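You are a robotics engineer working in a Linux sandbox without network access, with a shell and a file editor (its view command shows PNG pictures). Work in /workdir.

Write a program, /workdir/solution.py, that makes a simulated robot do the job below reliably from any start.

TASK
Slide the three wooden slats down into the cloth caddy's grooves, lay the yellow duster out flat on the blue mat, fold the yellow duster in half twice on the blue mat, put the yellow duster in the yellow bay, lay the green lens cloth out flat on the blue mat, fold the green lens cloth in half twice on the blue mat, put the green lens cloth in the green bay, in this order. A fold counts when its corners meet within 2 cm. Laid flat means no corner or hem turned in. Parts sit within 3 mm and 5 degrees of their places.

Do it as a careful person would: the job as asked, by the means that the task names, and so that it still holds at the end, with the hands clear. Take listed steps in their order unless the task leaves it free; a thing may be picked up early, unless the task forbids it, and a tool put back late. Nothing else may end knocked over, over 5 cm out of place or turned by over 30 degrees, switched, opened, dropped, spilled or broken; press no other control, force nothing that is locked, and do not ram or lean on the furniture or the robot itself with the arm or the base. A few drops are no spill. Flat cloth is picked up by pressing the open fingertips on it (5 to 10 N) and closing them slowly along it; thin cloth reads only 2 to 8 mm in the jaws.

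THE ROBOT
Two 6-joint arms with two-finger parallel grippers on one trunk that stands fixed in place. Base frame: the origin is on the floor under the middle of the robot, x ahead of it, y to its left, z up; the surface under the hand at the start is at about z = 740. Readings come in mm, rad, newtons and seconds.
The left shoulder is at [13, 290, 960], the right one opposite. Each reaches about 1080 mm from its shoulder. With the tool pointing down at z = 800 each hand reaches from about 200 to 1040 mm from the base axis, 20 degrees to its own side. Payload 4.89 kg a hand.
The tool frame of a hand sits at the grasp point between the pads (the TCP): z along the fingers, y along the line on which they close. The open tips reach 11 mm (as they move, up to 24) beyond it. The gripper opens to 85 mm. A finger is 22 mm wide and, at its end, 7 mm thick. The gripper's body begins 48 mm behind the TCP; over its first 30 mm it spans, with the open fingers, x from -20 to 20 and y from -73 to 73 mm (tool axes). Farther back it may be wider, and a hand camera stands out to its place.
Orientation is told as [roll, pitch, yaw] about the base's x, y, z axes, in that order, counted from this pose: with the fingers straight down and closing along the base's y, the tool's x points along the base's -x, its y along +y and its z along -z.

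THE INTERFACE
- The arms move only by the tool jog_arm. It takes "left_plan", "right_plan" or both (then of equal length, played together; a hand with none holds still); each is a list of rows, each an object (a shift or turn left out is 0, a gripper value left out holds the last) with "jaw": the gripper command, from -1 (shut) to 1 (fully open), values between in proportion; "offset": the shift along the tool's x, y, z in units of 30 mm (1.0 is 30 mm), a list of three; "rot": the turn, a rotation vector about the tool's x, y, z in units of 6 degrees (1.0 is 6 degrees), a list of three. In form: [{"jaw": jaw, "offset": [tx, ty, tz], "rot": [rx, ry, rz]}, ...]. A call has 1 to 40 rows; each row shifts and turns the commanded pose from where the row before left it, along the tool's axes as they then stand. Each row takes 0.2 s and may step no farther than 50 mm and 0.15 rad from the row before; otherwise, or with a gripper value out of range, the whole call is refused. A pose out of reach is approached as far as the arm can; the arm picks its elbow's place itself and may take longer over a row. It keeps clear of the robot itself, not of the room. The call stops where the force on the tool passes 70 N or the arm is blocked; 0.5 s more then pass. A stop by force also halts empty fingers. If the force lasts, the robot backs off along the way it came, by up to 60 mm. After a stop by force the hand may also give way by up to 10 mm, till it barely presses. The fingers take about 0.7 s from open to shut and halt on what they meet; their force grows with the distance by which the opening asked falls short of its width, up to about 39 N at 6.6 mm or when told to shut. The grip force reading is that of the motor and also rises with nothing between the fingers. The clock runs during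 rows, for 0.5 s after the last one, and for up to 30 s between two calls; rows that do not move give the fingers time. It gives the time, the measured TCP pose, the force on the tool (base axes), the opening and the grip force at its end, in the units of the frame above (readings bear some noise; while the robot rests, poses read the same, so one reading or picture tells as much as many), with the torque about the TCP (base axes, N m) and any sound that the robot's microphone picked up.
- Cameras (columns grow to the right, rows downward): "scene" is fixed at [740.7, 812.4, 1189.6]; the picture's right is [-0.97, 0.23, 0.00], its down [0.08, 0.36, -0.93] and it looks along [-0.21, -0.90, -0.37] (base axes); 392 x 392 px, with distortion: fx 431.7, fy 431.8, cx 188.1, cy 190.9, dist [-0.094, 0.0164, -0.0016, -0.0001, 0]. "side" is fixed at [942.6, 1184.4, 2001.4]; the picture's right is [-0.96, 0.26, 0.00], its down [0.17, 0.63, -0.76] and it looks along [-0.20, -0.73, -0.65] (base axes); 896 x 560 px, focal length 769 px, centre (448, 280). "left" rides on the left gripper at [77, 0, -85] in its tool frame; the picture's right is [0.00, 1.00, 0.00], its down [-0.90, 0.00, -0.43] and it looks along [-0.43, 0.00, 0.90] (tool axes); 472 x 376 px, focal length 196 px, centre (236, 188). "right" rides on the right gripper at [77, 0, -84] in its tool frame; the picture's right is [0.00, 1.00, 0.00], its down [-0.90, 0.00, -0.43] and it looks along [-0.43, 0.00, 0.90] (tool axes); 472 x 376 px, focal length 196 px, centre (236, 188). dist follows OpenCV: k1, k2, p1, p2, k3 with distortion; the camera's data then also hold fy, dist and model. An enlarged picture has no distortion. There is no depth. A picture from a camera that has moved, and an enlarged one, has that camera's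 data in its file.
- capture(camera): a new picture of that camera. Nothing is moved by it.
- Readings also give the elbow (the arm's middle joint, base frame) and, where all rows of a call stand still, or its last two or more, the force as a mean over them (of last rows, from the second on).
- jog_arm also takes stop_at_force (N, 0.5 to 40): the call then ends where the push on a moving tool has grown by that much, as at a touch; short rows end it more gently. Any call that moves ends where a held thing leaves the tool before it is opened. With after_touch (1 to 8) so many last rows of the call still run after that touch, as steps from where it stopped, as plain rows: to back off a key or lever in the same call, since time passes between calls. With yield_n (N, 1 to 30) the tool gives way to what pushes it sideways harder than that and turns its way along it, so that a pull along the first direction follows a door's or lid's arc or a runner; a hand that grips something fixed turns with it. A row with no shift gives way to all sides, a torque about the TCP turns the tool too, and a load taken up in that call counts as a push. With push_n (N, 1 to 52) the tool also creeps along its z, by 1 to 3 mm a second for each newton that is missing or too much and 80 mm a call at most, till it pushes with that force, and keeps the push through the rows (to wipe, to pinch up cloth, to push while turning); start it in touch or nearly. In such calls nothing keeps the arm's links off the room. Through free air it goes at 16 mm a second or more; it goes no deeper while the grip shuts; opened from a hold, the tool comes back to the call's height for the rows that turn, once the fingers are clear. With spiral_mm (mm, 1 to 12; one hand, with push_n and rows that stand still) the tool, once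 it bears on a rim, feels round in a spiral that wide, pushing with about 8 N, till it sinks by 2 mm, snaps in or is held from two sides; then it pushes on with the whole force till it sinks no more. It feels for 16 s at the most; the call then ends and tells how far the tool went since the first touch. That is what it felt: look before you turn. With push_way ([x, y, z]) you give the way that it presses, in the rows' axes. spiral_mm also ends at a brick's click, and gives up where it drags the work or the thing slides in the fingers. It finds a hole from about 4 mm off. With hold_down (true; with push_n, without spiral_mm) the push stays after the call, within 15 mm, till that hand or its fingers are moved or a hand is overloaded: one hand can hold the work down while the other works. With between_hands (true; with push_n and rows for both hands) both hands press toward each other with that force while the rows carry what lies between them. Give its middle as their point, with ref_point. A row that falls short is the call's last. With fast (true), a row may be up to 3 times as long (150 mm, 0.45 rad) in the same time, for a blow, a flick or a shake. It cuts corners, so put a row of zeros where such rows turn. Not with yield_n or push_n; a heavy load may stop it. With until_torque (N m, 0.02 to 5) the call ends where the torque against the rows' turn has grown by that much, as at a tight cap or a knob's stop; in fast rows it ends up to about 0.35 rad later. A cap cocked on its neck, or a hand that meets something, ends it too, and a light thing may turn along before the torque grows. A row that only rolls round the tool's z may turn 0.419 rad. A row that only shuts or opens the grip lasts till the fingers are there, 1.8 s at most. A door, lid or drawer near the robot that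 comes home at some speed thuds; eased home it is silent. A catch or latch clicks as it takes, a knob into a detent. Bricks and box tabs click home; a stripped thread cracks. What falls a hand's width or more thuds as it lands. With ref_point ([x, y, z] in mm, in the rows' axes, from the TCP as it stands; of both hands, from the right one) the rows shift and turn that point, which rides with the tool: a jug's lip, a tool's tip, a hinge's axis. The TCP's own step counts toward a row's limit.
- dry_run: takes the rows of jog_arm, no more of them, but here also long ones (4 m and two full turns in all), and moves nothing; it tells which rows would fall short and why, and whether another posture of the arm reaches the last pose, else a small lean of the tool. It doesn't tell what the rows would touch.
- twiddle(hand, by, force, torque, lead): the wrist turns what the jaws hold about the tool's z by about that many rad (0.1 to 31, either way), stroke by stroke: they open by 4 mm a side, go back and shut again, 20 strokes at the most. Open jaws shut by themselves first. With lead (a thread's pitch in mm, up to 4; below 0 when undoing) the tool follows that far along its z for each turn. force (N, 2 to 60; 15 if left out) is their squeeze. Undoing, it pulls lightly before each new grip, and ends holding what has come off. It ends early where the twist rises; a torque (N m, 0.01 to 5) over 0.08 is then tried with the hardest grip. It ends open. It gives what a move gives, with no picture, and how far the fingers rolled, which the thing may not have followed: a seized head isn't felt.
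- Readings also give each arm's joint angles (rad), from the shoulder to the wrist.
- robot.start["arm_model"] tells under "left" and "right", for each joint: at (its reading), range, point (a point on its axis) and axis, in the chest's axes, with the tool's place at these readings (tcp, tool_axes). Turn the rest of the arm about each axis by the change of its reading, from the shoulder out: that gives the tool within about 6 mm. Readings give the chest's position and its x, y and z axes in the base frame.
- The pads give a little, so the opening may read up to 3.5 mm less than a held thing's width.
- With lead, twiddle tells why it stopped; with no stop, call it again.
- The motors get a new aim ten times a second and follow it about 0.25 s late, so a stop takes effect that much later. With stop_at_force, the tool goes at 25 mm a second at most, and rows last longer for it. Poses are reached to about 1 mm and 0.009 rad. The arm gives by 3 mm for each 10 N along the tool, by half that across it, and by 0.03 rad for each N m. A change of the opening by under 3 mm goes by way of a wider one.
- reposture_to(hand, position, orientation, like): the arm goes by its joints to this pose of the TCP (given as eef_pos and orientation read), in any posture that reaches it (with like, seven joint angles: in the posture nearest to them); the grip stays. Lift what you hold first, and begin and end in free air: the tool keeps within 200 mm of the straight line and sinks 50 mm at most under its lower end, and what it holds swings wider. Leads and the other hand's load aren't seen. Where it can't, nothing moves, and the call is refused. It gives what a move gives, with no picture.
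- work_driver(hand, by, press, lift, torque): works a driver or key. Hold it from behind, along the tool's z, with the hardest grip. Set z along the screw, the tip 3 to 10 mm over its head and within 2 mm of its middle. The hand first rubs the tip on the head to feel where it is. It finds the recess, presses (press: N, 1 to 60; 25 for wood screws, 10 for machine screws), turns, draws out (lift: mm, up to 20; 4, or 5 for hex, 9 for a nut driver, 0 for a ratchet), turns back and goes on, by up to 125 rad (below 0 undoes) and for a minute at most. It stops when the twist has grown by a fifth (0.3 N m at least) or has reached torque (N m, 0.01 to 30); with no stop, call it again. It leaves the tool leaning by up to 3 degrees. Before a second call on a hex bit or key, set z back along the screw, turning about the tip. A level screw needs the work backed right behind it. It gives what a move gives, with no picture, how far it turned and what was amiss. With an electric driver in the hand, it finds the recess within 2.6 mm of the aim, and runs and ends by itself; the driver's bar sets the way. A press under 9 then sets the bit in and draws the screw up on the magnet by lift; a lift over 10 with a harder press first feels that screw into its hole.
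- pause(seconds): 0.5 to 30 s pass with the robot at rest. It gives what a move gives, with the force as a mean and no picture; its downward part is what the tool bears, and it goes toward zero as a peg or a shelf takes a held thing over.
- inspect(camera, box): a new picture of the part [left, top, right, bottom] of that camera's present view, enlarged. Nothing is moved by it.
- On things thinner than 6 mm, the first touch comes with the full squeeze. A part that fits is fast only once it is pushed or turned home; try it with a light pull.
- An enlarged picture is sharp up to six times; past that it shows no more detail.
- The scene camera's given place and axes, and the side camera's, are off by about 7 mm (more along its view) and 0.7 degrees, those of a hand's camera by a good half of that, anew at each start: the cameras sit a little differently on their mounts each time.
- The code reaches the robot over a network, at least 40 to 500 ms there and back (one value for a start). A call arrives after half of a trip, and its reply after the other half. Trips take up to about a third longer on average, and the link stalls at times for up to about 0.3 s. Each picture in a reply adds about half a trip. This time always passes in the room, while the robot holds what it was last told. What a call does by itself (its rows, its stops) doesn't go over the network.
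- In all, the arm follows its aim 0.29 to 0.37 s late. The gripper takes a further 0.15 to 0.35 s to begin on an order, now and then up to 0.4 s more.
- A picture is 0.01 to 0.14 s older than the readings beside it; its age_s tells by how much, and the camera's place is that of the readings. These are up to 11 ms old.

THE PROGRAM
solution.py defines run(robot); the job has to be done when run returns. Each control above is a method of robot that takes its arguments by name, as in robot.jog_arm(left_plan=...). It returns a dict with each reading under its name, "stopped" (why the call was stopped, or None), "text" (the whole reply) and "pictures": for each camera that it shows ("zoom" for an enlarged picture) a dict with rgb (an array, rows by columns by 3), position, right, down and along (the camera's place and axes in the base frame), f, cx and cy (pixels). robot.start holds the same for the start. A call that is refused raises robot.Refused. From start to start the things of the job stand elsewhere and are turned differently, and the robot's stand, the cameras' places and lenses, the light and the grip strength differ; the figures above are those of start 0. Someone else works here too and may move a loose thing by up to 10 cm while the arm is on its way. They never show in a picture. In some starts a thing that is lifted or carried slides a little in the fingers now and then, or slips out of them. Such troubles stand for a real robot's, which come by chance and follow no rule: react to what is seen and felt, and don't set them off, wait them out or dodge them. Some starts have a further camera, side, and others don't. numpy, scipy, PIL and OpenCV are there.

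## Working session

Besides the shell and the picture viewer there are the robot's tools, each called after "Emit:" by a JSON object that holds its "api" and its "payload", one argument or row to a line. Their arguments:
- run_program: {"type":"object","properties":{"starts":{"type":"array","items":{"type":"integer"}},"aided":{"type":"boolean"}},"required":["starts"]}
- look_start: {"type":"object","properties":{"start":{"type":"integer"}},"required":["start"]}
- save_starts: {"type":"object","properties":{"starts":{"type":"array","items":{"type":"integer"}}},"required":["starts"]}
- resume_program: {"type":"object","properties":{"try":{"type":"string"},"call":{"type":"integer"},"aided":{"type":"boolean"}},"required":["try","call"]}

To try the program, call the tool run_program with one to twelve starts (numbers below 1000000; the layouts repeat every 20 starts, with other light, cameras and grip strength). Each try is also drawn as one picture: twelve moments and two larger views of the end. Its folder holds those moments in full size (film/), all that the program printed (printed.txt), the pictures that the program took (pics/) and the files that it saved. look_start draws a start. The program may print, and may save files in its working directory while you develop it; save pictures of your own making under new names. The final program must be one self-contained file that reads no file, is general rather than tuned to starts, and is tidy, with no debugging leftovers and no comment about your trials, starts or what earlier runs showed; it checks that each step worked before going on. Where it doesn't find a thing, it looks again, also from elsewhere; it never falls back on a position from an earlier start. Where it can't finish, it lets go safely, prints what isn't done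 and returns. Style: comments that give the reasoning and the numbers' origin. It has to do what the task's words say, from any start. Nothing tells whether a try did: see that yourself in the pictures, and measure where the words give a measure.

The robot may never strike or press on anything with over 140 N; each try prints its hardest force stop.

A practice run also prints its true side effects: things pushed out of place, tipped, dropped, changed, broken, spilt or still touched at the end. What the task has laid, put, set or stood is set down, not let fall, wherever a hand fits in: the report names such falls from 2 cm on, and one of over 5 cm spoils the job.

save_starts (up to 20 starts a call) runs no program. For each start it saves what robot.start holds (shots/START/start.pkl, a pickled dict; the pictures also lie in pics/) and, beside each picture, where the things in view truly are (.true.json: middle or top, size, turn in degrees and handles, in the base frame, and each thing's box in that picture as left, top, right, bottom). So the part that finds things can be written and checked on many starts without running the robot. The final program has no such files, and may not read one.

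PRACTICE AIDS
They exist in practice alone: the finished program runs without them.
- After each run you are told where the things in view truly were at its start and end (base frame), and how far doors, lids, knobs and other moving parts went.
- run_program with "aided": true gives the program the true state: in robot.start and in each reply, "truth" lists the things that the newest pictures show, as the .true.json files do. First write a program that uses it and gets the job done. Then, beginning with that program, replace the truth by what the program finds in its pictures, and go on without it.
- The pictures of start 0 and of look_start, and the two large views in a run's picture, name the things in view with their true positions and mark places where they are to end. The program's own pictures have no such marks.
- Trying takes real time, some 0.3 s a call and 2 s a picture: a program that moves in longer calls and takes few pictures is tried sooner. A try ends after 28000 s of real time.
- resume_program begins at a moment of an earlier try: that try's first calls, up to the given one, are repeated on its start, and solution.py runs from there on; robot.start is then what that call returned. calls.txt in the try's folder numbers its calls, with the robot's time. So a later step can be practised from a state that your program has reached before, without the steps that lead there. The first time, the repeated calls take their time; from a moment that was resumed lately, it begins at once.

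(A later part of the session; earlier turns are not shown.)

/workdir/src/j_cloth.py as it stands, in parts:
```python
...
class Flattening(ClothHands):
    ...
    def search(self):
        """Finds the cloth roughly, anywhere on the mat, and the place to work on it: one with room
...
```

View /workdir/v/m.png

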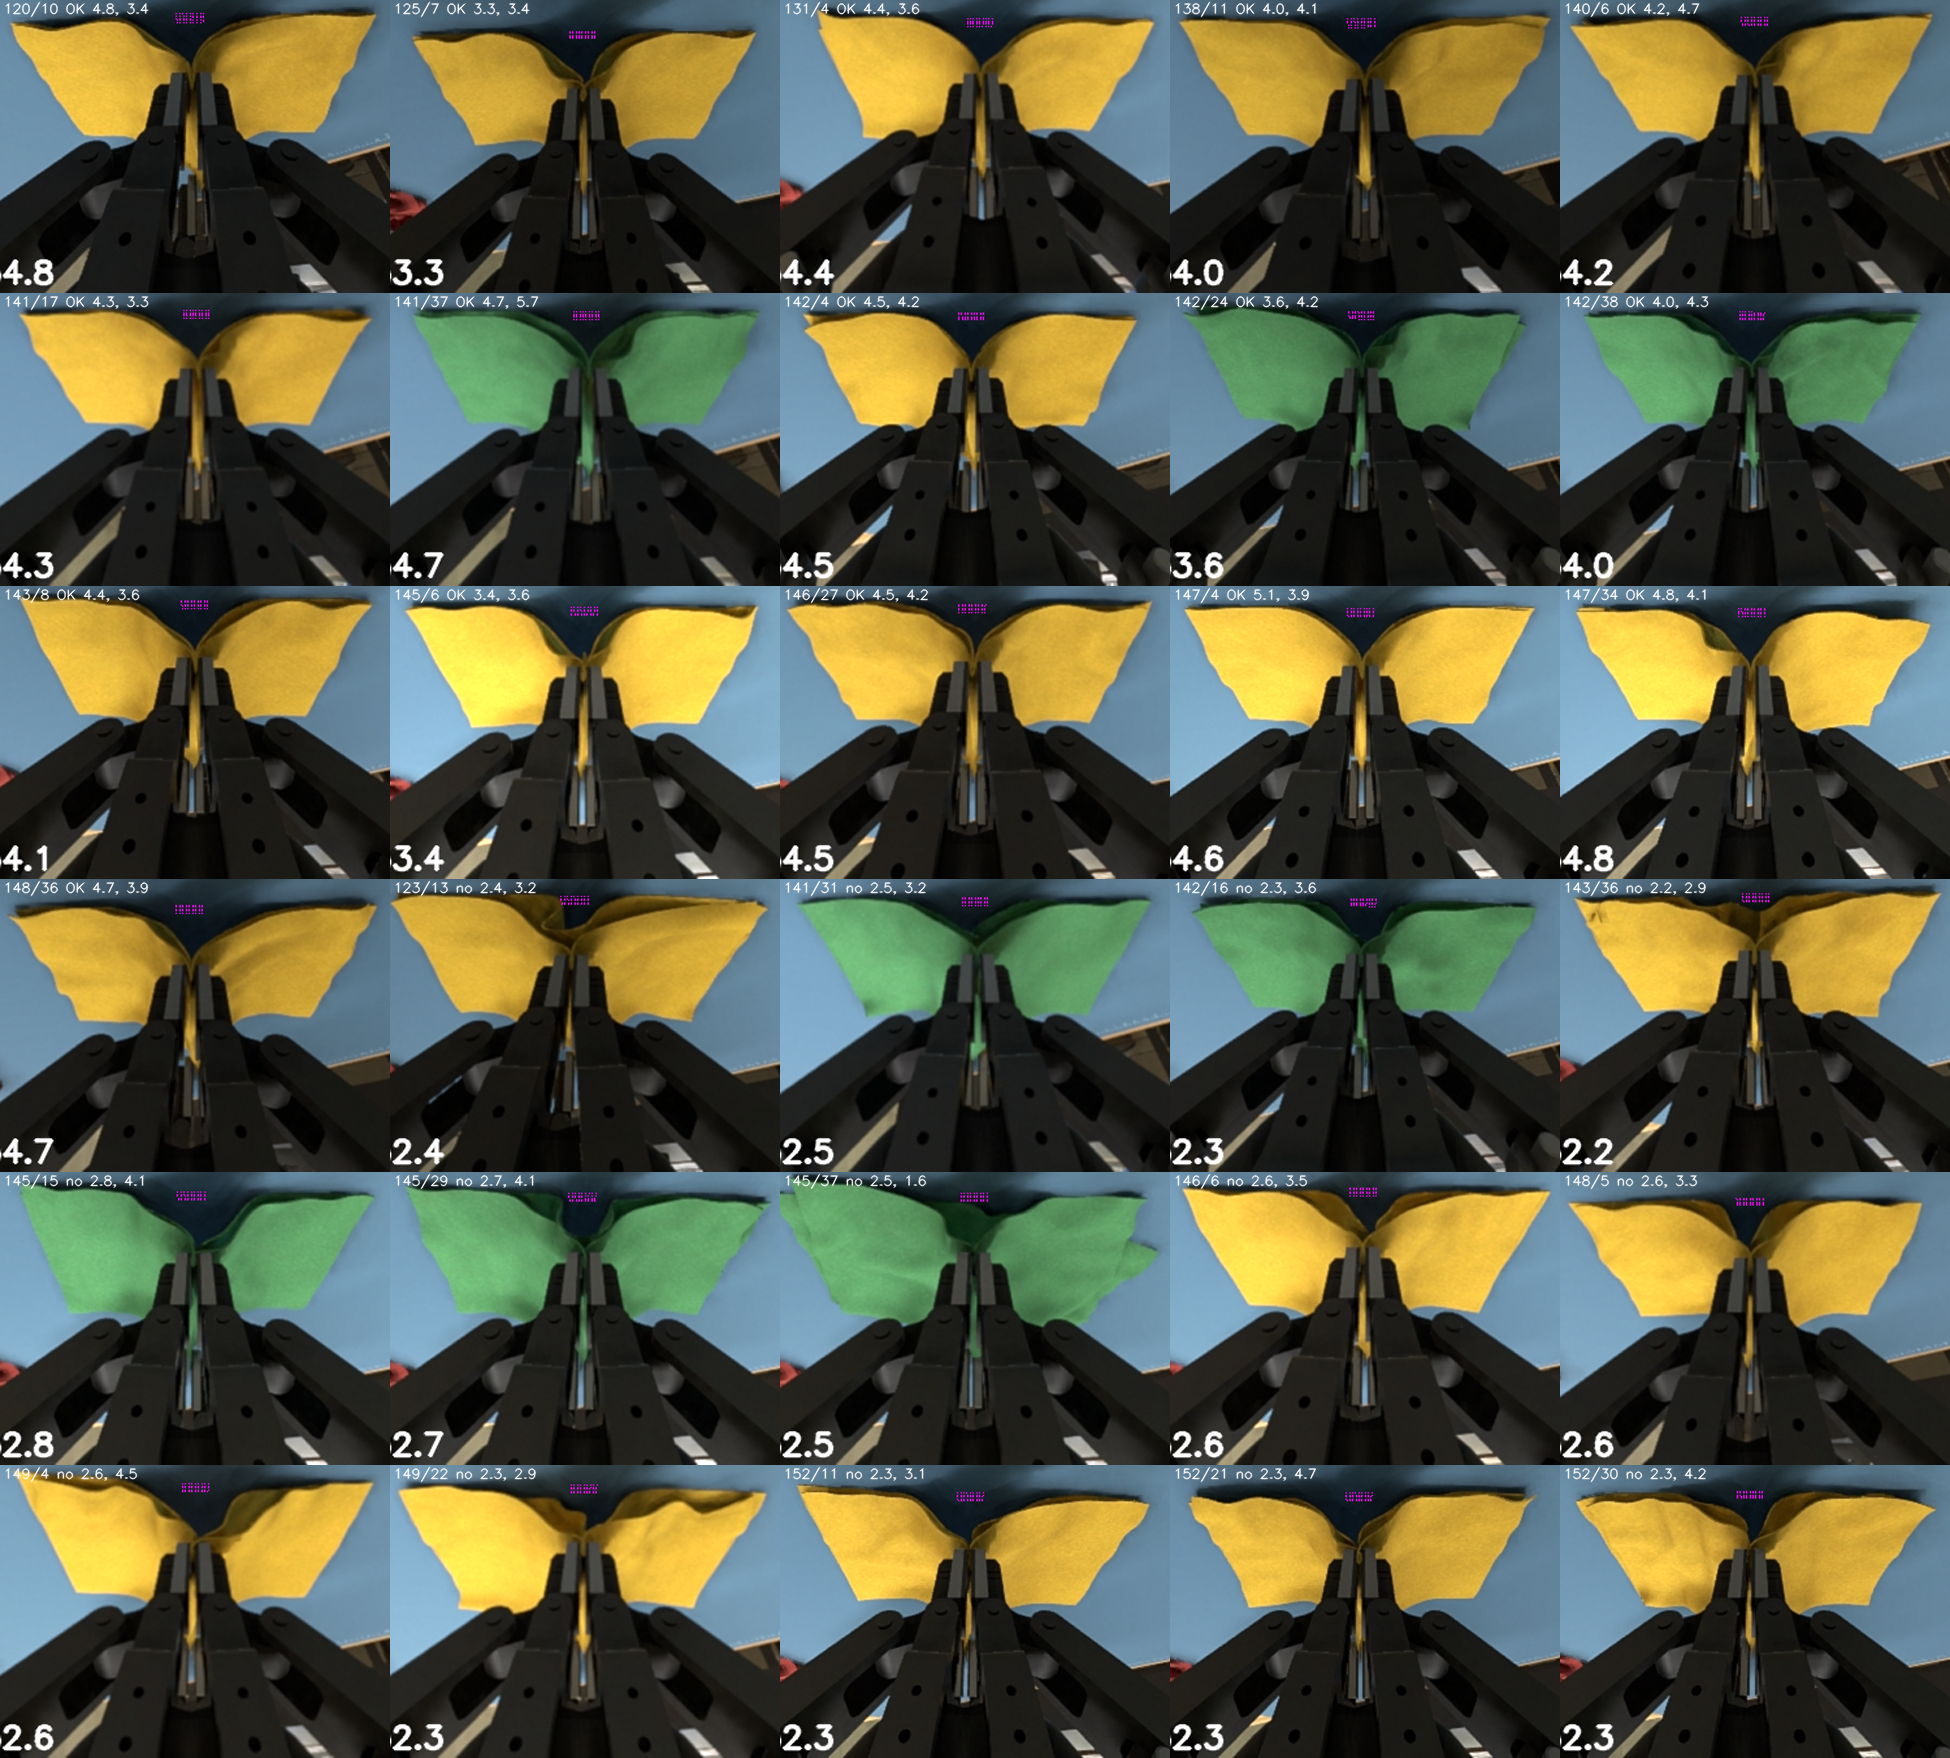

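```bash
cd /workdir; sed -n 20,110p src_v5/k_fold.py; sed -n 25,68p src_v4/k_fold.py; cat src/h_outline.py
```

```text
class ClothWork(Flattening):
    """The whole job for one cloth."""

    fold_misses = 0

    def crease_nips(self, outline, quad, k, open_end):
        """The two ends of the line that halves hems k and k + 2. `open_end` is the inset and lean at
        the end where two hems lie loose on each other, if there is one."""
        closing, nips = quad.along[k], []
        for hem in (k, k + 2):
            middle, inward = quad.hem_middle(hem), quad.inward[hem]
            near = outline.rim[np.argsort(np.linalg.norm(outline.rim - middle, axis=1))[:25]]
            inset, lean = open_end[:2] if open_end and inward @ self.ahead > 0 else (SIDE_INSET, None)
            gap, force = open_end[2:4] if open_end else (FOLD_GAP, PINCH_N)
            middle = middle + (open_end[4] if open_end else 0) * closing
            near = outline.rim[np.argsort(np.linalg.norm(outline.rim - middle, axis=1))[:25]]
            nips.append(Nip(middle + (np.median((near - middle) @ inward) + inset) * inward + gap / 2 * closing,
                            closing, inward, gap, force, lean))
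            if open_end and open_end[1] == "doze" and inward @ self.ahead > 0:
                nips[-1] = Nip(middle + (np.median((near - middle) @ inward) + inset) * inward, inward, gap=inset + 8, force=force)
        return nips

    def fold_plans(self, outline, quad, open_end):
        """The first fold is laid down turned by some 40 degrees, so that the second one too runs
        from one hand to the other."""
        if open_end:
            hems, angles = [int(np.argmax(quad.sides[:2]))], (0.0, -0.4, 0.4, -0.8, 0.8)
        else:
            hems, angles = sorted((0, 1), key=lambda k: -abs(quad.along[k, 0])), (-0.7, -0.45, 0.7, 0.0)
        for k in hems:
            half = (quad.sides[k] + quad.sides[k + 2]) / 4
            drop = half - (open_end[2] if open_end else FOLD_GAP) / 2
            for nips, hold in itertools.islice(self.holds_for(self.crease_nips(outline, quad, k, open_end)), 5):
                for angle, forward in itertools.product(angles, (-1, 1)):
                    ahead = forward * way(angle)
                    down = slope(hold.but(angle=angle), self.spot + ahead * (half / 2 - 8), ahead, drop, CREASE_PITCH)
                    path = [hold.at_height(drop + 30)] + down
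                    if self.has_room(down[1], hold.span / 2 + SIDE_INSET) and self.possible(between([hold] + path, 2)):
                        yield nips, hold, path, ahead

    def lower_layer_came(self, hand, inset):
        """Fingertips on two loose layers may take the upper one alone. So the hand lifts a little and
        looks under the ridge, where the mat must show; the jaws must read more than one layer's 2.8 mm."""
        nip = self.nips[hand]
        edge = nip.xy - inset * nip.inward
        self.go([self.hold.at_height(50)], speed=80)
        points = np.array([[at(edge + depth * nip.inward + aside * nip.closing, CLOTH_Z) for aside in np.linspace(-8, 8, 9)]
                           for depth in np.linspace(3, 9, 5)])
        view = self.arms.look(hand, fingers=True)
        share = np.mean(view.classes_at(points) == self.colour)
        keepview(view, points.reshape(-1, 3), "%.2f o%.1f" % (share, self.arms.opening(hand)))  #dev
        note("lying", round(share, 2), self.arms.opening(hand))  #dev
        facing = abs(wrap(self.hold.twist[hand])) < math.pi / 2
        return nip.inward @ nip.closing > 0.9 or self.arms.opening(hand) > 2.9 and (share < 0.3 or not facing)

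    def fold(self, outline, quad, open_end=None):
        """Pinches the cloth along the line of the fold and lifts it: the halves hang down face to face with
        their corners together, and are laid down as one. No hem is gripped, so none gets turned in.
        Tells whether it was laid down; the half that leads ends underneath."""
        plan = next(self.fold_plans(outline, quad, open_end), None)
        if plan is None:
            note("NO FOLD PLAN")  #dev
            return False
        nips, hold, path, ahead = plan
        note("fold", open_end, hold.angle, hold.twist, hold.lean, path[-1].angle, ahead)  #dev
        if not self.take(outline, nips, hold, path):
            return False
        if open_end and (not self.lower_layer_came(max(nips, key=lambda h: nips[h].inward @ self.ahead), open_end[0]) or ABORT[0]):
            self.smooth_out()
            return False
        self.go(path[:2], speed=110)
        self.go(path[2:], speed=100)
        note("LOST") if not self.holding() else None  #dev
        self.near, self.ahead = self.spot, ahead
        self.arms.jaws(dict.fromkeys(nips, 14.0))
        self.go([self.hold.at_height(20), self.hold.at_height(60).but(pitch=0.0)], speed=70)
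        return True

    def rehang(self, outline, quad):
        """Hung up by its crease again, a cloth that is folded once falls straight."""
        k = quad.hem_toward(self.ahead)
        if quad.sides[k] < 200:
            return False
        nips = [Nip(tip + 24 * along + 26 * quad.inward[k], quad.inward[k], gap=34.0, force=FIRM_N) for tip, along in quad.ends(k)]
        drop = CLOTH_SIDE / 2 - 18
        for nips, hold in itertools.islice(self.holds_for(nips), 5):
            forward = -np.sign(quad.inward[k] @ way(hold.angle))
            for angle in (-0.7, -0.45, 0.7, 0.0):
                ahead = forward * way(angle)
                down = slope(hold.but(angle=angle), self.spot + ahead * (CLOTH_SIDE / 4 - 8), ahead, drop, CREASE_PITCH)
    """The whole job for one cloth."""

    fold_misses = 0

    def crease_nips(self, outline, quad, k, open_end):
        """The two ends of the line that halves hems k and k + 2. `open_end` is the inset and lean at
        the end where two hems lie loose on each other, if there is one."""
        closing, nips = quad.along[k], []
        for hem in (k, k + 2):
            middle, inward = quad.hem_middle(hem), quad.inward[hem]
            near = outline.rim[np.argsort(np.linalg.norm(outline.rim - middle, axis=1))[:25]]
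            inset, lean = open_end if open_end and inward @ self.ahead > 0 else (SIDE_INSET, None)
            nips.append(Nip(middle + (np.median((near - middle) @ inward) + inset) * inward + FOLD_GAP / 2 * closing,
                            closing, inward, FOLD_GAP, FIRM_N if open_end else PINCH_N, lean))
        return nips

    def fold_plans(self, outline, quad, open_end):
        """The first fold is laid down turned by some 40 degrees, so that the second one too runs
        from one hand to the other."""
        if open_end:
            hems, angles = [int(np.argmax(quad.sides[:2]))], (0.0, -0.4, 0.4, -0.8, 0.8)
        else:
            hems, angles = sorted((0, 1), key=lambda k: -abs(quad.along[k, 0])), (-0.7, -0.45, 0.7, 0.0)
        for k in hems:
            half = (quad.sides[k] + quad.sides[k + 2]) / 4
            drop = half - FOLD_GAP / 2
            for nips, hold in itertools.islice(self.holds_for(self.crease_nips(outline, quad, k, open_end)), 5):
                for angle, forward in itertools.product(angles, (-1, 1)):
                    ahead = forward * way(angle)
                    down = slope(hold.but(angle=angle), self.spot + ahead * (half / 2 - 8), ahead, drop, CREASE_PITCH)
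                    path = [hold.at_height(drop + 30)] + down
                    if self.has_room(down[1], hold.span / 2 + SIDE_INSET) and self.possible(between([hold] + path, 2)):
                        yield nips, hold, path, ahead, forward * way(hold.angle)

    def lower_layer_came(self, hand, inset):
        """Lifts a little and looks under the ridge: the mat must show where the hems were."""
        nip = self.nips[hand]
        edge = nip.xy - inset * nip.inward
        self.go([self.hold.at_height(50)], speed=80)
        points = np.array([[at(edge + depth * nip.inward + aside * nip.closing, CLOTH_Z) for aside in np.linspace(-8, 8, 9)]
                           for depth in np.linspace(3, 9, 5)])
        view = self.arms.look(hand, fingers=True)
        share = np.mean(view.classes_at(points) == self.colour)
        keepview(view, points.reshape(-1, 3), "%.2f o%.1f" % (share, self.arms.opening(hand)))  #dev


# ---------------------------------------------------------------- a cloth's outline

CLOTH_Z = TABLE_Z + 1.5             # the top of one layer
PACKET_Z = FLOOR_Z + 10             # the edges of four loose layers in a bay
STEP = 2.0                          # an outline has a point every 2 mm


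def shading(view, grid, z, inside):
    """Folds show as shading: the slope of log brightness within a mask, in % per mm."""
    rgb, _ = view.sample(view.project(grid.points(z)))
    weight = inside.astype(np.float32)
    light = np.log(rgb[..., :2].sum(axis=-1) + 5) * weight
    light = cv2.GaussianBlur(light, (0, 0), 1.6) / (cv2.GaussianBlur(weight, (0, 0), 1.6) + 1e-4)
    return 100 * np.hypot(*np.gradient(light, grid.cell))


class Corner:
    """A square, sharp corner of an outline: its tip, and the ways in which its two edges leave it."""

    def __init__(self, index, tip, edges, doubt):
        self.index, self.tip, self.edges, self.doubt = index, tip, edges, doubt


class Outline:
    """A cloth as seen from above: a map of it with 1 mm cells, and its rim, anticlockwise."""

    def __init__(self, view, grid, mask, unseen, z=CLOTH_Z):
        self.grid = grid
        self.view = view  #dev
        self.area = float(mask.sum()) * grid.cell ** 2
        self.middle = grid.xy(np.argwhere(mask).mean(axis=0))
        self.whole = not (grown(mask, 3) & unseen).any()
        self.depth = ndimage.distance_transform_edt(mask) * grid.cell
        contour = max(cv2.findContours(mask.astype(np.uint8), cv2.RETR_EXTERNAL, cv2.CHAIN_APPROX_NONE)[0], key=len)
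        rim = ndimage.gaussian_filter1d(grid.xy(contour[:, 0, ::-1]), 1.5, axis=0, mode="wrap")
        if np.sum(rim[:, 0] * np.roll(rim[:, 1], -1) - rim[:, 1] * np.roll(rim[:, 0], -1)) < 0:
            rim = rim[::-1]
        rim = np.r_[rim, rim[:1]]
        length = np.r_[0, np.cumsum(np.linalg.norm(np.diff(rim, axis=0), axis=1))]
        marks = np.arange(0, length[-1], STEP)
        self.rim = np.stack([np.interp(marks, length, rim[:, k]) for k in (0, 1)], axis=1)
        self.shading = shading(view, grid, z, self.depth > 3.5) * (self.depth > 5)
        self.corners = self.find_corners()

    def point(self, index):
        return self.rim[np.asarray(index) % len(self.rim)]

    def line(self, index, sense, first, last):
        """The straight line through the rim from `first` to `last` mm on: point, way, worst misfit."""
        points = self.point(index + sense * np.arange(int(first / STEP), int(last / STEP) + 1))
        middle = points.mean(axis=0)
        along = np.linalg.svd(points - middle, full_matrices=False)[2][0]
        along = along * np.sign(along @ (points[-1] - points[0]))
        return middle, along, float(np.abs((points - middle) @ left_of(along)).max())

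    def bend(self, reach):
        """How far the rim turns to the left at each point, between the chords `reach` mm to either side."""
        n = int(reach / STEP)
        ahead, behind = np.roll(self.rim, -n, axis=0) - self.rim, self.rim - np.roll(self.rim, n, axis=0)
        return wrap(np.arctan2(ahead[:, 1], ahead[:, 0]) - np.arctan2(behind[:, 1], behind[:, 0]))

    def unevenness(self, xy, radius):
        i, j = np.rint(self.grid.index(xy)).astype(int)
        n = int(radius / self.grid.cell)
        patch = np.s_[max(i - n, 0):i + n + 1, max(j - n, 0):j + n + 1]
        values = self.shading[patch][self.depth[patch] > 5]
        return float(np.percentile(values, 92)) if values.size > 30 else 9.0

    def find_corners(self):
        """A fold that runs out at the hem makes a corner too, but that is blunt, shaded and
        seldom square: each of these adds to the doubt."""
        bend = self.bend(12)
        peaks = (bend > 0.8) & (bend == ndimage.maximum_filter1d(bend, 11, mode="wrap"))
        corners = []
        for i in np.flatnonzero(peaks):
            (p, a, off_a), (q, b, off_b) = (self.line(i, sense, 6, 28) for sense in (1, -1))
            angle = math.degrees(math.acos(np.clip(a @ b, -1, 1)))
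            if abs(angle - 90) > 25:
                continue
            tip = p + a * np.linalg.solve(np.c_[a, -b], q - p)[0]
            parts = ((angle - 90) / 12, max(norm(tip - self.rim[i]) - 1.5, 0) / 2.5, max(off_a, off_b) / 2.0,
                     self.unevenness(tip + 16 * (a + b), 14) / 2.5)
            corners.append(Corner(int(i), tip, {1: a, -1: b}, norm(parts)))
        return corners

    def smooth_run(self, corner, sense, most):
        """How far the rim goes on from a corner without a kink."""
        bend = np.abs(self.bend(10))
        steps = np.arange(int(14 / STEP), int(most / STEP))
        kinks = np.flatnonzero(bend[(corner.index + sense * steps) % len(bend)] > 0.4)
        return STEP * steps[kinks[0]] + 6 if len(kinks) else most


def find_outline(view, colour, near, mat, caddy):
    """The largest patch of that colour round `near` that lies on the mat and outside the caddy."""
    grid = Grid.around(near, 290, 1.0)
    points = grid.points(CLOTH_Z)
    label = view.classes_at(points)
    allowed = (mat.room(points) > -60) & (caddy.distance(points) > 0)
    # Seen aslant, the liners show beyond the caddy's walls.
    allowed &= caddy.distance(view.on_level(view.project(points), FLOOR_Z)) > 0
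    parts = grid.blobs(opened(closed((label == colour) & allowed, 3), 3), 3000)
    if not parts:
        return None
    border = np.ones(grid.shape, bool)
    border[1:-1, 1:-1] = False
    return Outline(view, grid, ndimage.binary_fill_holes(parts[0]), (label == UNSEEN) | border)


def outline_in_bay(view, colour, caddy):
    """The packet in its bay. Its liner has the same hue but is purer: by 0.3 in log B/G if yellow, by
    0.11 in log R/G if green. The limit lies halfway, counted from the tint in the bay's middle."""
    grid = Grid.around(caddy.bay(colour), 130, 1.0)
    points = grid.points(PACKET_Z)
    rgb, seen = view.sample(view.project(points))
    rgb = cv2.GaussianBlur(rgb, (0, 0), 1.5)
    tint, purer = (chroma(rgb)[1], 0.3) if colour == YELLOW else (chroma(rgb)[0], 0.11)
    tint = tint - np.median(tint[np.linalg.norm(points[..., :2] - caddy.bay(colour), axis=-1) < 40])
    parts = grid.blobs(opened(seen & (colour_classes(rgb) == colour) & (tint > -0.55 * purer), 7), 3000)
    return Outline(view, grid, ndimage.binary_fill_holes(parts[0]), ~seen, PACKET_Z) if parts else None


class Quad:
    """The four straight hems that best fit an outline, anticlockwise; hem k runs from corner k to k + 1."""

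    def __init__(self, outline):
        rim = outline.rim
        corners = cv2.boxPoints(cv2.minAreaRect(rim.astype(np.float32))).astype(float)
        if left_of(corners[1] - corners[0]) @ (corners[2] - corners[1]) < 0:
            corners = corners[::-1]
        slopes, shifts = (m.reshape(-1, 1) for m in np.meshgrid(np.linspace(-0.2, 0.2, 41), np.arange(-8.0, 36.0)))
        for _ in range(2):
            lines = []
            for a, b in zip(corners, np.roll(corners, -1, axis=0)):
                along, length = unit(b - a), norm(b - a)
                s, d = (rim - a) @ along, (rim - a) @ left_of(along)
                near = (s > 0) & (s < length) & (d < 0.3 * length)
                off = d[near] - shifts - slopes * (s[near] - length / 2)
                # Cloth can be missing inside a hem's line but can't lie outside it.
                best = np.argmax(np.sum(np.exp(-(off / 2.5) ** 2) - 0.5 * (off < -5), axis=1))
                lines.append(((a + b) / 2 + shifts[best] * left_of(along), unit(along + slopes[best] * left_of(along))))
            corners = np.array([p + a * np.linalg.lstsq(np.c_[a, -b], q - p, rcond=None)[0][0]
                                for (p, a), (q, b) in zip(lines[-1:] + lines[:-1], lines)])
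        self.corners, self.middle = corners, corners.mean(axis=0)
        steps = np.roll(corners, -1, axis=0) - corners
        self.sides = np.linalg.norm(steps, axis=1)
        self.along = steps / self.sides[:, None]
        self.inward = np.array([left_of(along) for along in self.along])
        self.skew = float(np.degrees(np.arcsin(np.abs(np.sum(self.along * np.roll(self.along, 1, axis=0), axis=1)).max())))
        # How far the rim stays away from each corner and from each hem, and how far it sticks out.
        self.corner_gaps = np.array([np.linalg.norm(rim - c, axis=1).min() for c in corners])
        self.hem_gaps = np.array([max(np.linalg.norm(rim - (c + s * step), axis=1).min() for s in np.linspace(0.06, 0.94, 30))
                                  for c, step in zip(corners, steps)])
        self.excess = float(np.max([(c - rim) @ inward for c, inward in zip(corners, self.inward)]))

    def ends(self, k):
        """Hem k's two corners, each with the way along the hem from it."""
        return (self.corners[k], self.along[k]), (self.corners[(k + 1) % 4], -self.along[k])

    def hem_middle(self, k):
        return (self.corners[k % 4] + self.corners[(k + 1) % 4]) / 2

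    def hem_toward(self, direction):
        return int(np.argmin(self.inward @ direction))
```

```bash
cd /workdir; grep -n -A9 " fold None" runs/030_start140/log.txt | cut -c1-260 | head -40; cat > t21.py <<'E'
import sys,glob,re,numpy as np
def shift(L,i):
    P=[]
    for l in L[i+1:i+30]:
        if 'pinched' in l: break
        if 'push_n' in l:
            m=re.search(r'r n\d+ p\[(.*?)\]',l); P.append(np.array(m.group(1).split(),float))
    return (P[-1]-P[0])[:2] if len(P)>1 else None
for b in sys.argv[1:]:
  for d in sorted(glob.glob('runs/%s*'%b)):
    L=[l.strip() for l in open(d+'/log.txt')]
    s1=None
    for i,l in enumerate(L):
        if re.search(r' fold (None|False)',l):
            s1=shift(L,i); ahead=np.array(re.findall(r'\[(.*?)\]',l)[-1].split(),float)
        if re.search(r' fold (\(|True)',l):
            N=[x for x in L[i+1:] if x.startswith('#')][:7]
            pin=[x for x in N if 'pinched' in x]; f=[x for x in N if 'folded' in x]
            if not(pin and f): continue
            prev=[x for x in L[:i] if 'folded 1' in x][-1]
            s2=shift(L,i)
            print(d[5:],'c1',s1.round(),'ahead',ahead,'c2',s2.round(),re.search(r'\[.*?\]',prev).group(0),pin[0].split('] [')[-1],'F'+f[0].split()[2],f[0].split()[-1])
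E
python3 t21.py 029 030 034
```

```text
153:#t=279 fold None -0.29932517899037014 {'right': -0.009212904331778349, 'left': -0.009212904331778349} {'right': 0.0, 'left': 0.0} -0.7 [-0.8  0.6]
154-   t=283.5 w=618 l n17 p[631.  249.3 796.8] e[ 0.3 -0.1 -2.2] F[-0.4  0.   0.7] o37.9 | r n17 p[558.9  14.2 797.6] e[ 0.8  0.  -1.4] F[-0.5 -0.4 -0.6] o37.9 |   
155-   t=285.1 w=622 l n3 p[631.  249.7 766.1] e[ 0.3  0.3 -1.9] F[-1.   0.3 -1. ] o37.9 | r n3 p[558.6  14.3 767.2] e[ 0.5  0.1 -0.8] F[-0.1 -0.5  0. ] o37.9 |   
156-   t=286.4 w=625 l n3 p[631.4 249.8 764.3] e[ 0.7  0.4 -3.7] F[-1.2  0.1  5.4] o38.3 | r n3 p[558.9  14.1 764. ] e[ 0.8 -0.1 -4. ] F[-0.7 -0.4  5.4] o37.9 |  {'push_n': 7.0} 
157-   t=289.9 w=639 l n14 p[648.9 244.2 765.6] e[-0.6  0.2  1.3] F[-1.6  0.7  7. ] o2.3 | r n14 p[576.5   8.8 765.6] e[-0.5  0.3  1.6] F[-1.2  1.4  6.6] o2.6 |  {'push_n': 7.0} 
158-   t=291.2 w=644 l n3 p[649.1 244.  785.5] e[ 0.3  0.3 -3.5] F[-0.2  0.4  0.2] o2.3 | r n3 p[575.6   7.6 785.4] e[-0.6 -0.8 -3.6] F[ 0.4  0.  -0.7] o2.6 |   
159-#t=291 pinched ['right', 'left'] [2.6, 2.3] [2.6, 2.3]
160-   t=294.8 w=659 l n14 p[761.1 147.5 905.4] e[ 0.4 -1.4 -5.3] F[0.2 0.3 0. ] o2.3 | r n14 p[602.1 -40.  907. ] e[ 0.  -0.6 -3.7] F[-0.5  0.5  0.8] o2.6 |   
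161-   t=298.3 w=680 l n14 p[617.3 269.8 768.6] e[ 0.6 -0.3 -1.9] F[ 0.  -0.1  0.7] o2.3 | r n14 p[458.3  80.8 768.4] e[ 0.2 -1.  -2.1] F[1.  0.2 0. ] o2.6 |   
162-   t=299.6 w=685 l n1 p[617.3 269.8 768.6] e[ 0.6 -0.3 -1.9] F[ 0.1  0.2 -0.1] o14.6 | r n1 p[458.4  80.7 768.5] e[ 0.3 -1.1 -2. ] F[ 0.3 -0.  -0.1] o14.3 |   
029_start120 c1 [ 13. -13.] ahead [-0.8  0.6] c2 [11. 14.] [136.4 273.5 139.1 274.8] 4.8, 3.4] F2 9
029_start123 c1 [18. -2.] ahead [-0.8  0.6] c2 [12. 13.] [132.3 278.7 137.7 273.3] 2.4, 3.2] F2 141
029_start125 c1 [18.  1.] ahead [-0.8  0.6] c2 [11. 14.] [135.4 276.4 135.4 277.7] 3.3, 3.4] F2 15
029_start131 c1 [16.  9.] ahead [-0.8  0.6] c2 [11. 13.] [134.9 272.1 137.6 276.1] 4.4, 3.6] F2 9
029_start138 c1 [18.  0.] ahead [-0.8  0.6] c2 [12. 14.] [136.1 275.8 136.1 277.2] 4.0, 4.1] F2 6
030_start140 c1 [18. -5.] ahead [-0.8  0.6] c2 [11. 14.] [136.5 275.9 136.5 275.9] 4.2, 4.7] F2 5
030_start141 c1 [18. -7.] ahead [-0.8  0.6] c2 [11. 14.] [137.7 277.4 137.7 273.2] 4.3, 3.3] F2 12
030_start141 c1 [18.  0.] ahead [-0.8  0.6] c2 [12. 15.] [137.6 277.  134.8 275.7] 2.5, 3.2] F1 17
030_start141 c1 [19.  1.] ahead [-0.8  0.6] c2 [11. 14.] [135.9 274.7 135.9 276. ] 4.7, 5.7] F2 8
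030_start142 c1 [16. -6.] ahead [-0.8  0.6] c2 [13. 13.] [132.1 274.9 137.6 274.9] 4.5, 4.2] F2 7
030_start142 c1 [18.  1.] ahead [-0.8  0.6] c2 [11. 14.] [135.3 277.1 138.1 274.3] 2.3, 3.6] F1 21
030_start142 c1 [18. -1.] ahead [-0.8  0.6] c2 [12. 14.] [136.8 281.  131.1 274.2] 3.6, 4.2] F2 8
030_start142 c1 [18. -5.] ahead [-0.8  0.6] c2 [12. 14.] [131.7 277.6 140.  272.2] 4.0, 4.3] F2 6
030_start143 c1 [18.  1.] ahead [-0.8  0.6] c2 [11. 14.] [135.1 273.9 135.1 273.9] 4.4, 3.6] F2 4
030_start143 c1 [19.  0.] ahead [-0.8  0.6] c2 [11. 14.] [135.1 277.1 135.1 274.4] 2.2, 2.9] F1 7
030_start145 c1 [19.  2.] ahead [-0.8  0.6] c2 [12. 14.] [136.7 274.7 136.7 276.1] 3.4, 3.6] F2 9
030_start145 c1 [19.  1.] ahead [-0.8  0.6] c2 [12. 14.] [137.7 272.6 135.  276.7] 2.8, 4.1] F1 5
030_start145 c1 [ 14. -10.] ahead [-0.8  0.6] c2 [11. 14.] [135.  277.3 135.  277.3] 2.7, 4.1] F1 1
030_start145 c1 [18.  1.] ahead [-0.8  0.6] c2 [11. 14.] [137.6 274.8 129.3 278.7] 2.5, 1.6] F1 22
030_start146 c1 [18.  0.] ahead [-0.8  0.6] c2 [11. 14.] [137.1 275.2 137.1 275.2] 2.6, 3.5] F1 3
030_start146 c1 [19. -0.] ahead [-0.8  0.6] c2 [12. 14.] [137.2 273.6 137.2 277.7] 4.5, 4.2] F2 8
030_start147 c1 [18. -1.] ahead [-0.8  0.6] c2 [11. 13.] [136.9 276.2 136.9 274.8] 5.1, 3.9] F2 11
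030_start147 c1 [18. -0.] ahead [-0.8  0.6] c2 [12. 14.] [137.4 278.5 137.4 275.7] 4.8, 4.1] F2 8
030_start148 c1 [18.  0.] ahead [-0.8  0.6] c2 [12. 15.] [138.7 276.6 138.7 275.3] 2.6, 3.3] F1 6
030_start148 c1 [17. -6.] ahead [-0.8  0.6] c2 [12. 14.] [131.8 276.  137.3 275.8] 4.7, 3.9] F2 10
030_start149 c1 [18. -1.] ahead [-0.8  0.6] c2 [11. 14.] [139.1 280.4 136.3 274.9] 2.6, 4.5] F1 42
030_start149 c1 [18.  1.] ahead [-0.8  0.6] c2 [11. 14.] [139.3 275.8 136.5 277.2] 2.3, 2.9] F1 4
030_start152 c1 [18. -0.] ahead [-0.8  0.6] c2 [12. 14.] [137.7 277.8 134.9 276.4] 2.3, 3.1] F1 9
030_start152 c1 [18.  0.] ahead [-0.8  0.6] c2 [12. 14.] [135.2 276.7 137.9 276.7] 2.3, 4.7] F1 5
030_start152 c1 [18.  2.] ahead [-0.8  0.6] c2 [12. 14.] [137.9 278.5 129.6 274.7] 2.3, 4.2] F1 13
034_start172 c1 [18. -1.] ahead [-0.8  0.6] c2 [17. 20.] [136.3 278.6 136.3 273.1] 4.1, 3.4] F2 32
034_start172 c1 [18. -0.] ahead [-0.8  0.6] c2 [17. 21.] [135.9 274.2 135.9 270.1] 3.6, 4.7] F2 55
034_start172 c1 [18. -1.] ahead [-0.8  0.6] c2 [18. 20.] [137.4 275.6 134.7 277. ] 3.9, 3.1] F2 23
034_start172 c1 [18. -1.] ahead [-0.8  0.6] c2 [19. 20.] [136.3 280.7 133.5 272.6] 4.1, 3.3] F2 42
034_start173 c1 [17. -6.] ahead [-0.8  0.6] c2 [18. 20.] [130.6 272.8 136.1 275.5] 3.7, 3.2] F2 44
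034_start173 c1 [19.  0.] ahead [-0.8  0.6] c2 [17. 20.] [135.6 276.1 135.6 276.1] 5.4, 4.7] F2 53
034_start173 c1 [17.  6.] ahead [-0.8  0.6] c2 [17. 20.] [136.5 279.1 136.4 275. ] 4.4, 4.4] F2 47
034_start173 c1 [18.  0.] ahead [-0.8  0.6] c2 [18. 21.] [137.6 274.5 134.8 274.5] 3.4, 3.2] F2 12
034_start174 c1 [18.  0.] ahead [-0.8  0.6] c2 [18. 20.] [136.5 279.1 136.5 277.7] 3.9, 6.8] F2 11
034_start174 c1 [18.  1.] ahead [-0.8  0.6] c2 [18. 20.] [136.6 277.2 136.6 274.4] 6.9, 3.8] F2 52
034_start174 c1 [17.  0.] ahead [-0.8  0.6] c2 [18. 20.] [135.9 275.5 135.8 272.8] 4.6, 5.0] F2 21
034_start175 c1 [17. -6.] ahead [-0.8  0.6] c2 [17. 20.] [135.4 274.  135.4 275.3] 4.4, 4.0] F2 37
034_start175 c1 [18. -4.] ahead [-0.8  0.6] c2 [18. 20.] [135.9 276.8 138.7 272.6] 5.8, 8.4] F2 28
034_start175 c1 [17. -6.] ahead [-0.8  0.6] c2 [18. 21.] [138.7 278.2 130.4 275.7] 6.5, 6.8] F2 40
034_start176 c1 [17. -6.] ahead [-0.8  0.6] c2 [18. 20.] [137.2 279.1 137.2 273.6] 3.9, 3.6] F2 52
034_start176 c1 [17. -6.] ahead [-0.8  0.6] c2 [18. 20.] [132.2 283.1 140.8 276.1] 10.0, 3.8] F2 138
034_start177 c1 [18.  1.] ahead [-0.8  0.6] c2 [18. 20.] [135.2 272.7 135.2 276.8] 4.0, 4.1] F2 10
034_start177 c1 [18. -0.] ahead [-0.8  0.6] c2 [17. 20.] [136.6 275.5 136.5 276.8] 4.3, 3.2] F2 16
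034_start178 c1 [18.  0.] ahead [-0.8  0.6] c2 [18. 20.] [139.9 279.5 134.3 269.9] 3.7, 4.4] F2 60
034_start178 c1 [16. -9.] ahead [-0.8  0.6] c2 [17. 20.] [136.7 276.7 136.7 276.7] 3.7, 3.5] F2 47
034_start178 c1 [19.  1.] ahead [-0.8  0.6] c2 [17. 20.] [134.6 278.1 137.4 276.7] 4.2, 9.0] F2 30
034_start179 c1 [18.  1.] ahead [-0.8  0.6] c2 [18. 20.] [136.4 273.  136.4 277.1] 3.8, 3.9] F2 54
034_start179 c1 [19.  0.] ahead [-0.8  0.6] c2 [17. 21.] [136.3 278.6 136.4 270.5] 3.9, 5.5] F2 32
034_start179 c1 [17.  2.] ahead [-0.8  0.6] c2 [18. 20.] [136.5 275.8 136.5 273. ] 3.7, 3.5] F2 48
034_start180 c1 [19. -0.] ahead [-0.8  0.6] c2 [17. 20.] [135.7 275.4 135.7 276.7] 4.4, 3.6] F2 134
034_start180 c1 [18.  2.] ahead [-0.8  0.6] c2 [17. 20.] [136.  273.8 136.  276.5] 3.6, 3.5] F2 7
034_start181 c1 [17. -6.] ahead [-0.8  0.6] c2 [18. 20.] [137.7 279.4 137.8 275.2] 3.6, 4.7] F2 50
034_start181 c1 [17. -6.] ahead [-0.8  0.6] c2 [17. 20.] [138.7 278.6 138.7 273. ] 4.2, 3.8] F2 64
034_start181 c1 [18. -5.] ahead [-0.8  0.6] c2 [18. 20.] [137.7 277.6 137.7 279. ] 3.7, 3.2] F2 51
034_start182 c1 [18. -0.] ahead [-0.8  0.6] c2 [18. 20.] [137.1 279.6 137.1 275.4] 4.1, 5.4] F2 46
034_start183 c1 [16.  8.] ahead [-0.8  0.6] c2 [17. 20.] [133.6 272.2 136.4 279. ] 6.9, 2.8] F2 28
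034_start183 c1 [18.  0.] ahead [-0.8  0.6] c2 [18. 20.] [136.9 273.8 131.4 275.1] 4.4, 4.1] F2 26
034_start183 c1 [19. -0.] ahead [-0.8  0.6] c2 [18. 20.] [137.3 276.  131.8 273.3] 3.9, 4.4] F2 29
034_start183 c1 [19. -1.] ahead [-0.8  0.6] c2 [18. 20.] [136.9 277.4 136.8 274.6] 3.5, 4.2] F2 28
034_start183 c1 [18.  1.] ahead [-0.8  0.6] c2 [17. 20.] [133.4 281.5 133.5 270.9] 4.5, 4.0] F2 54
```

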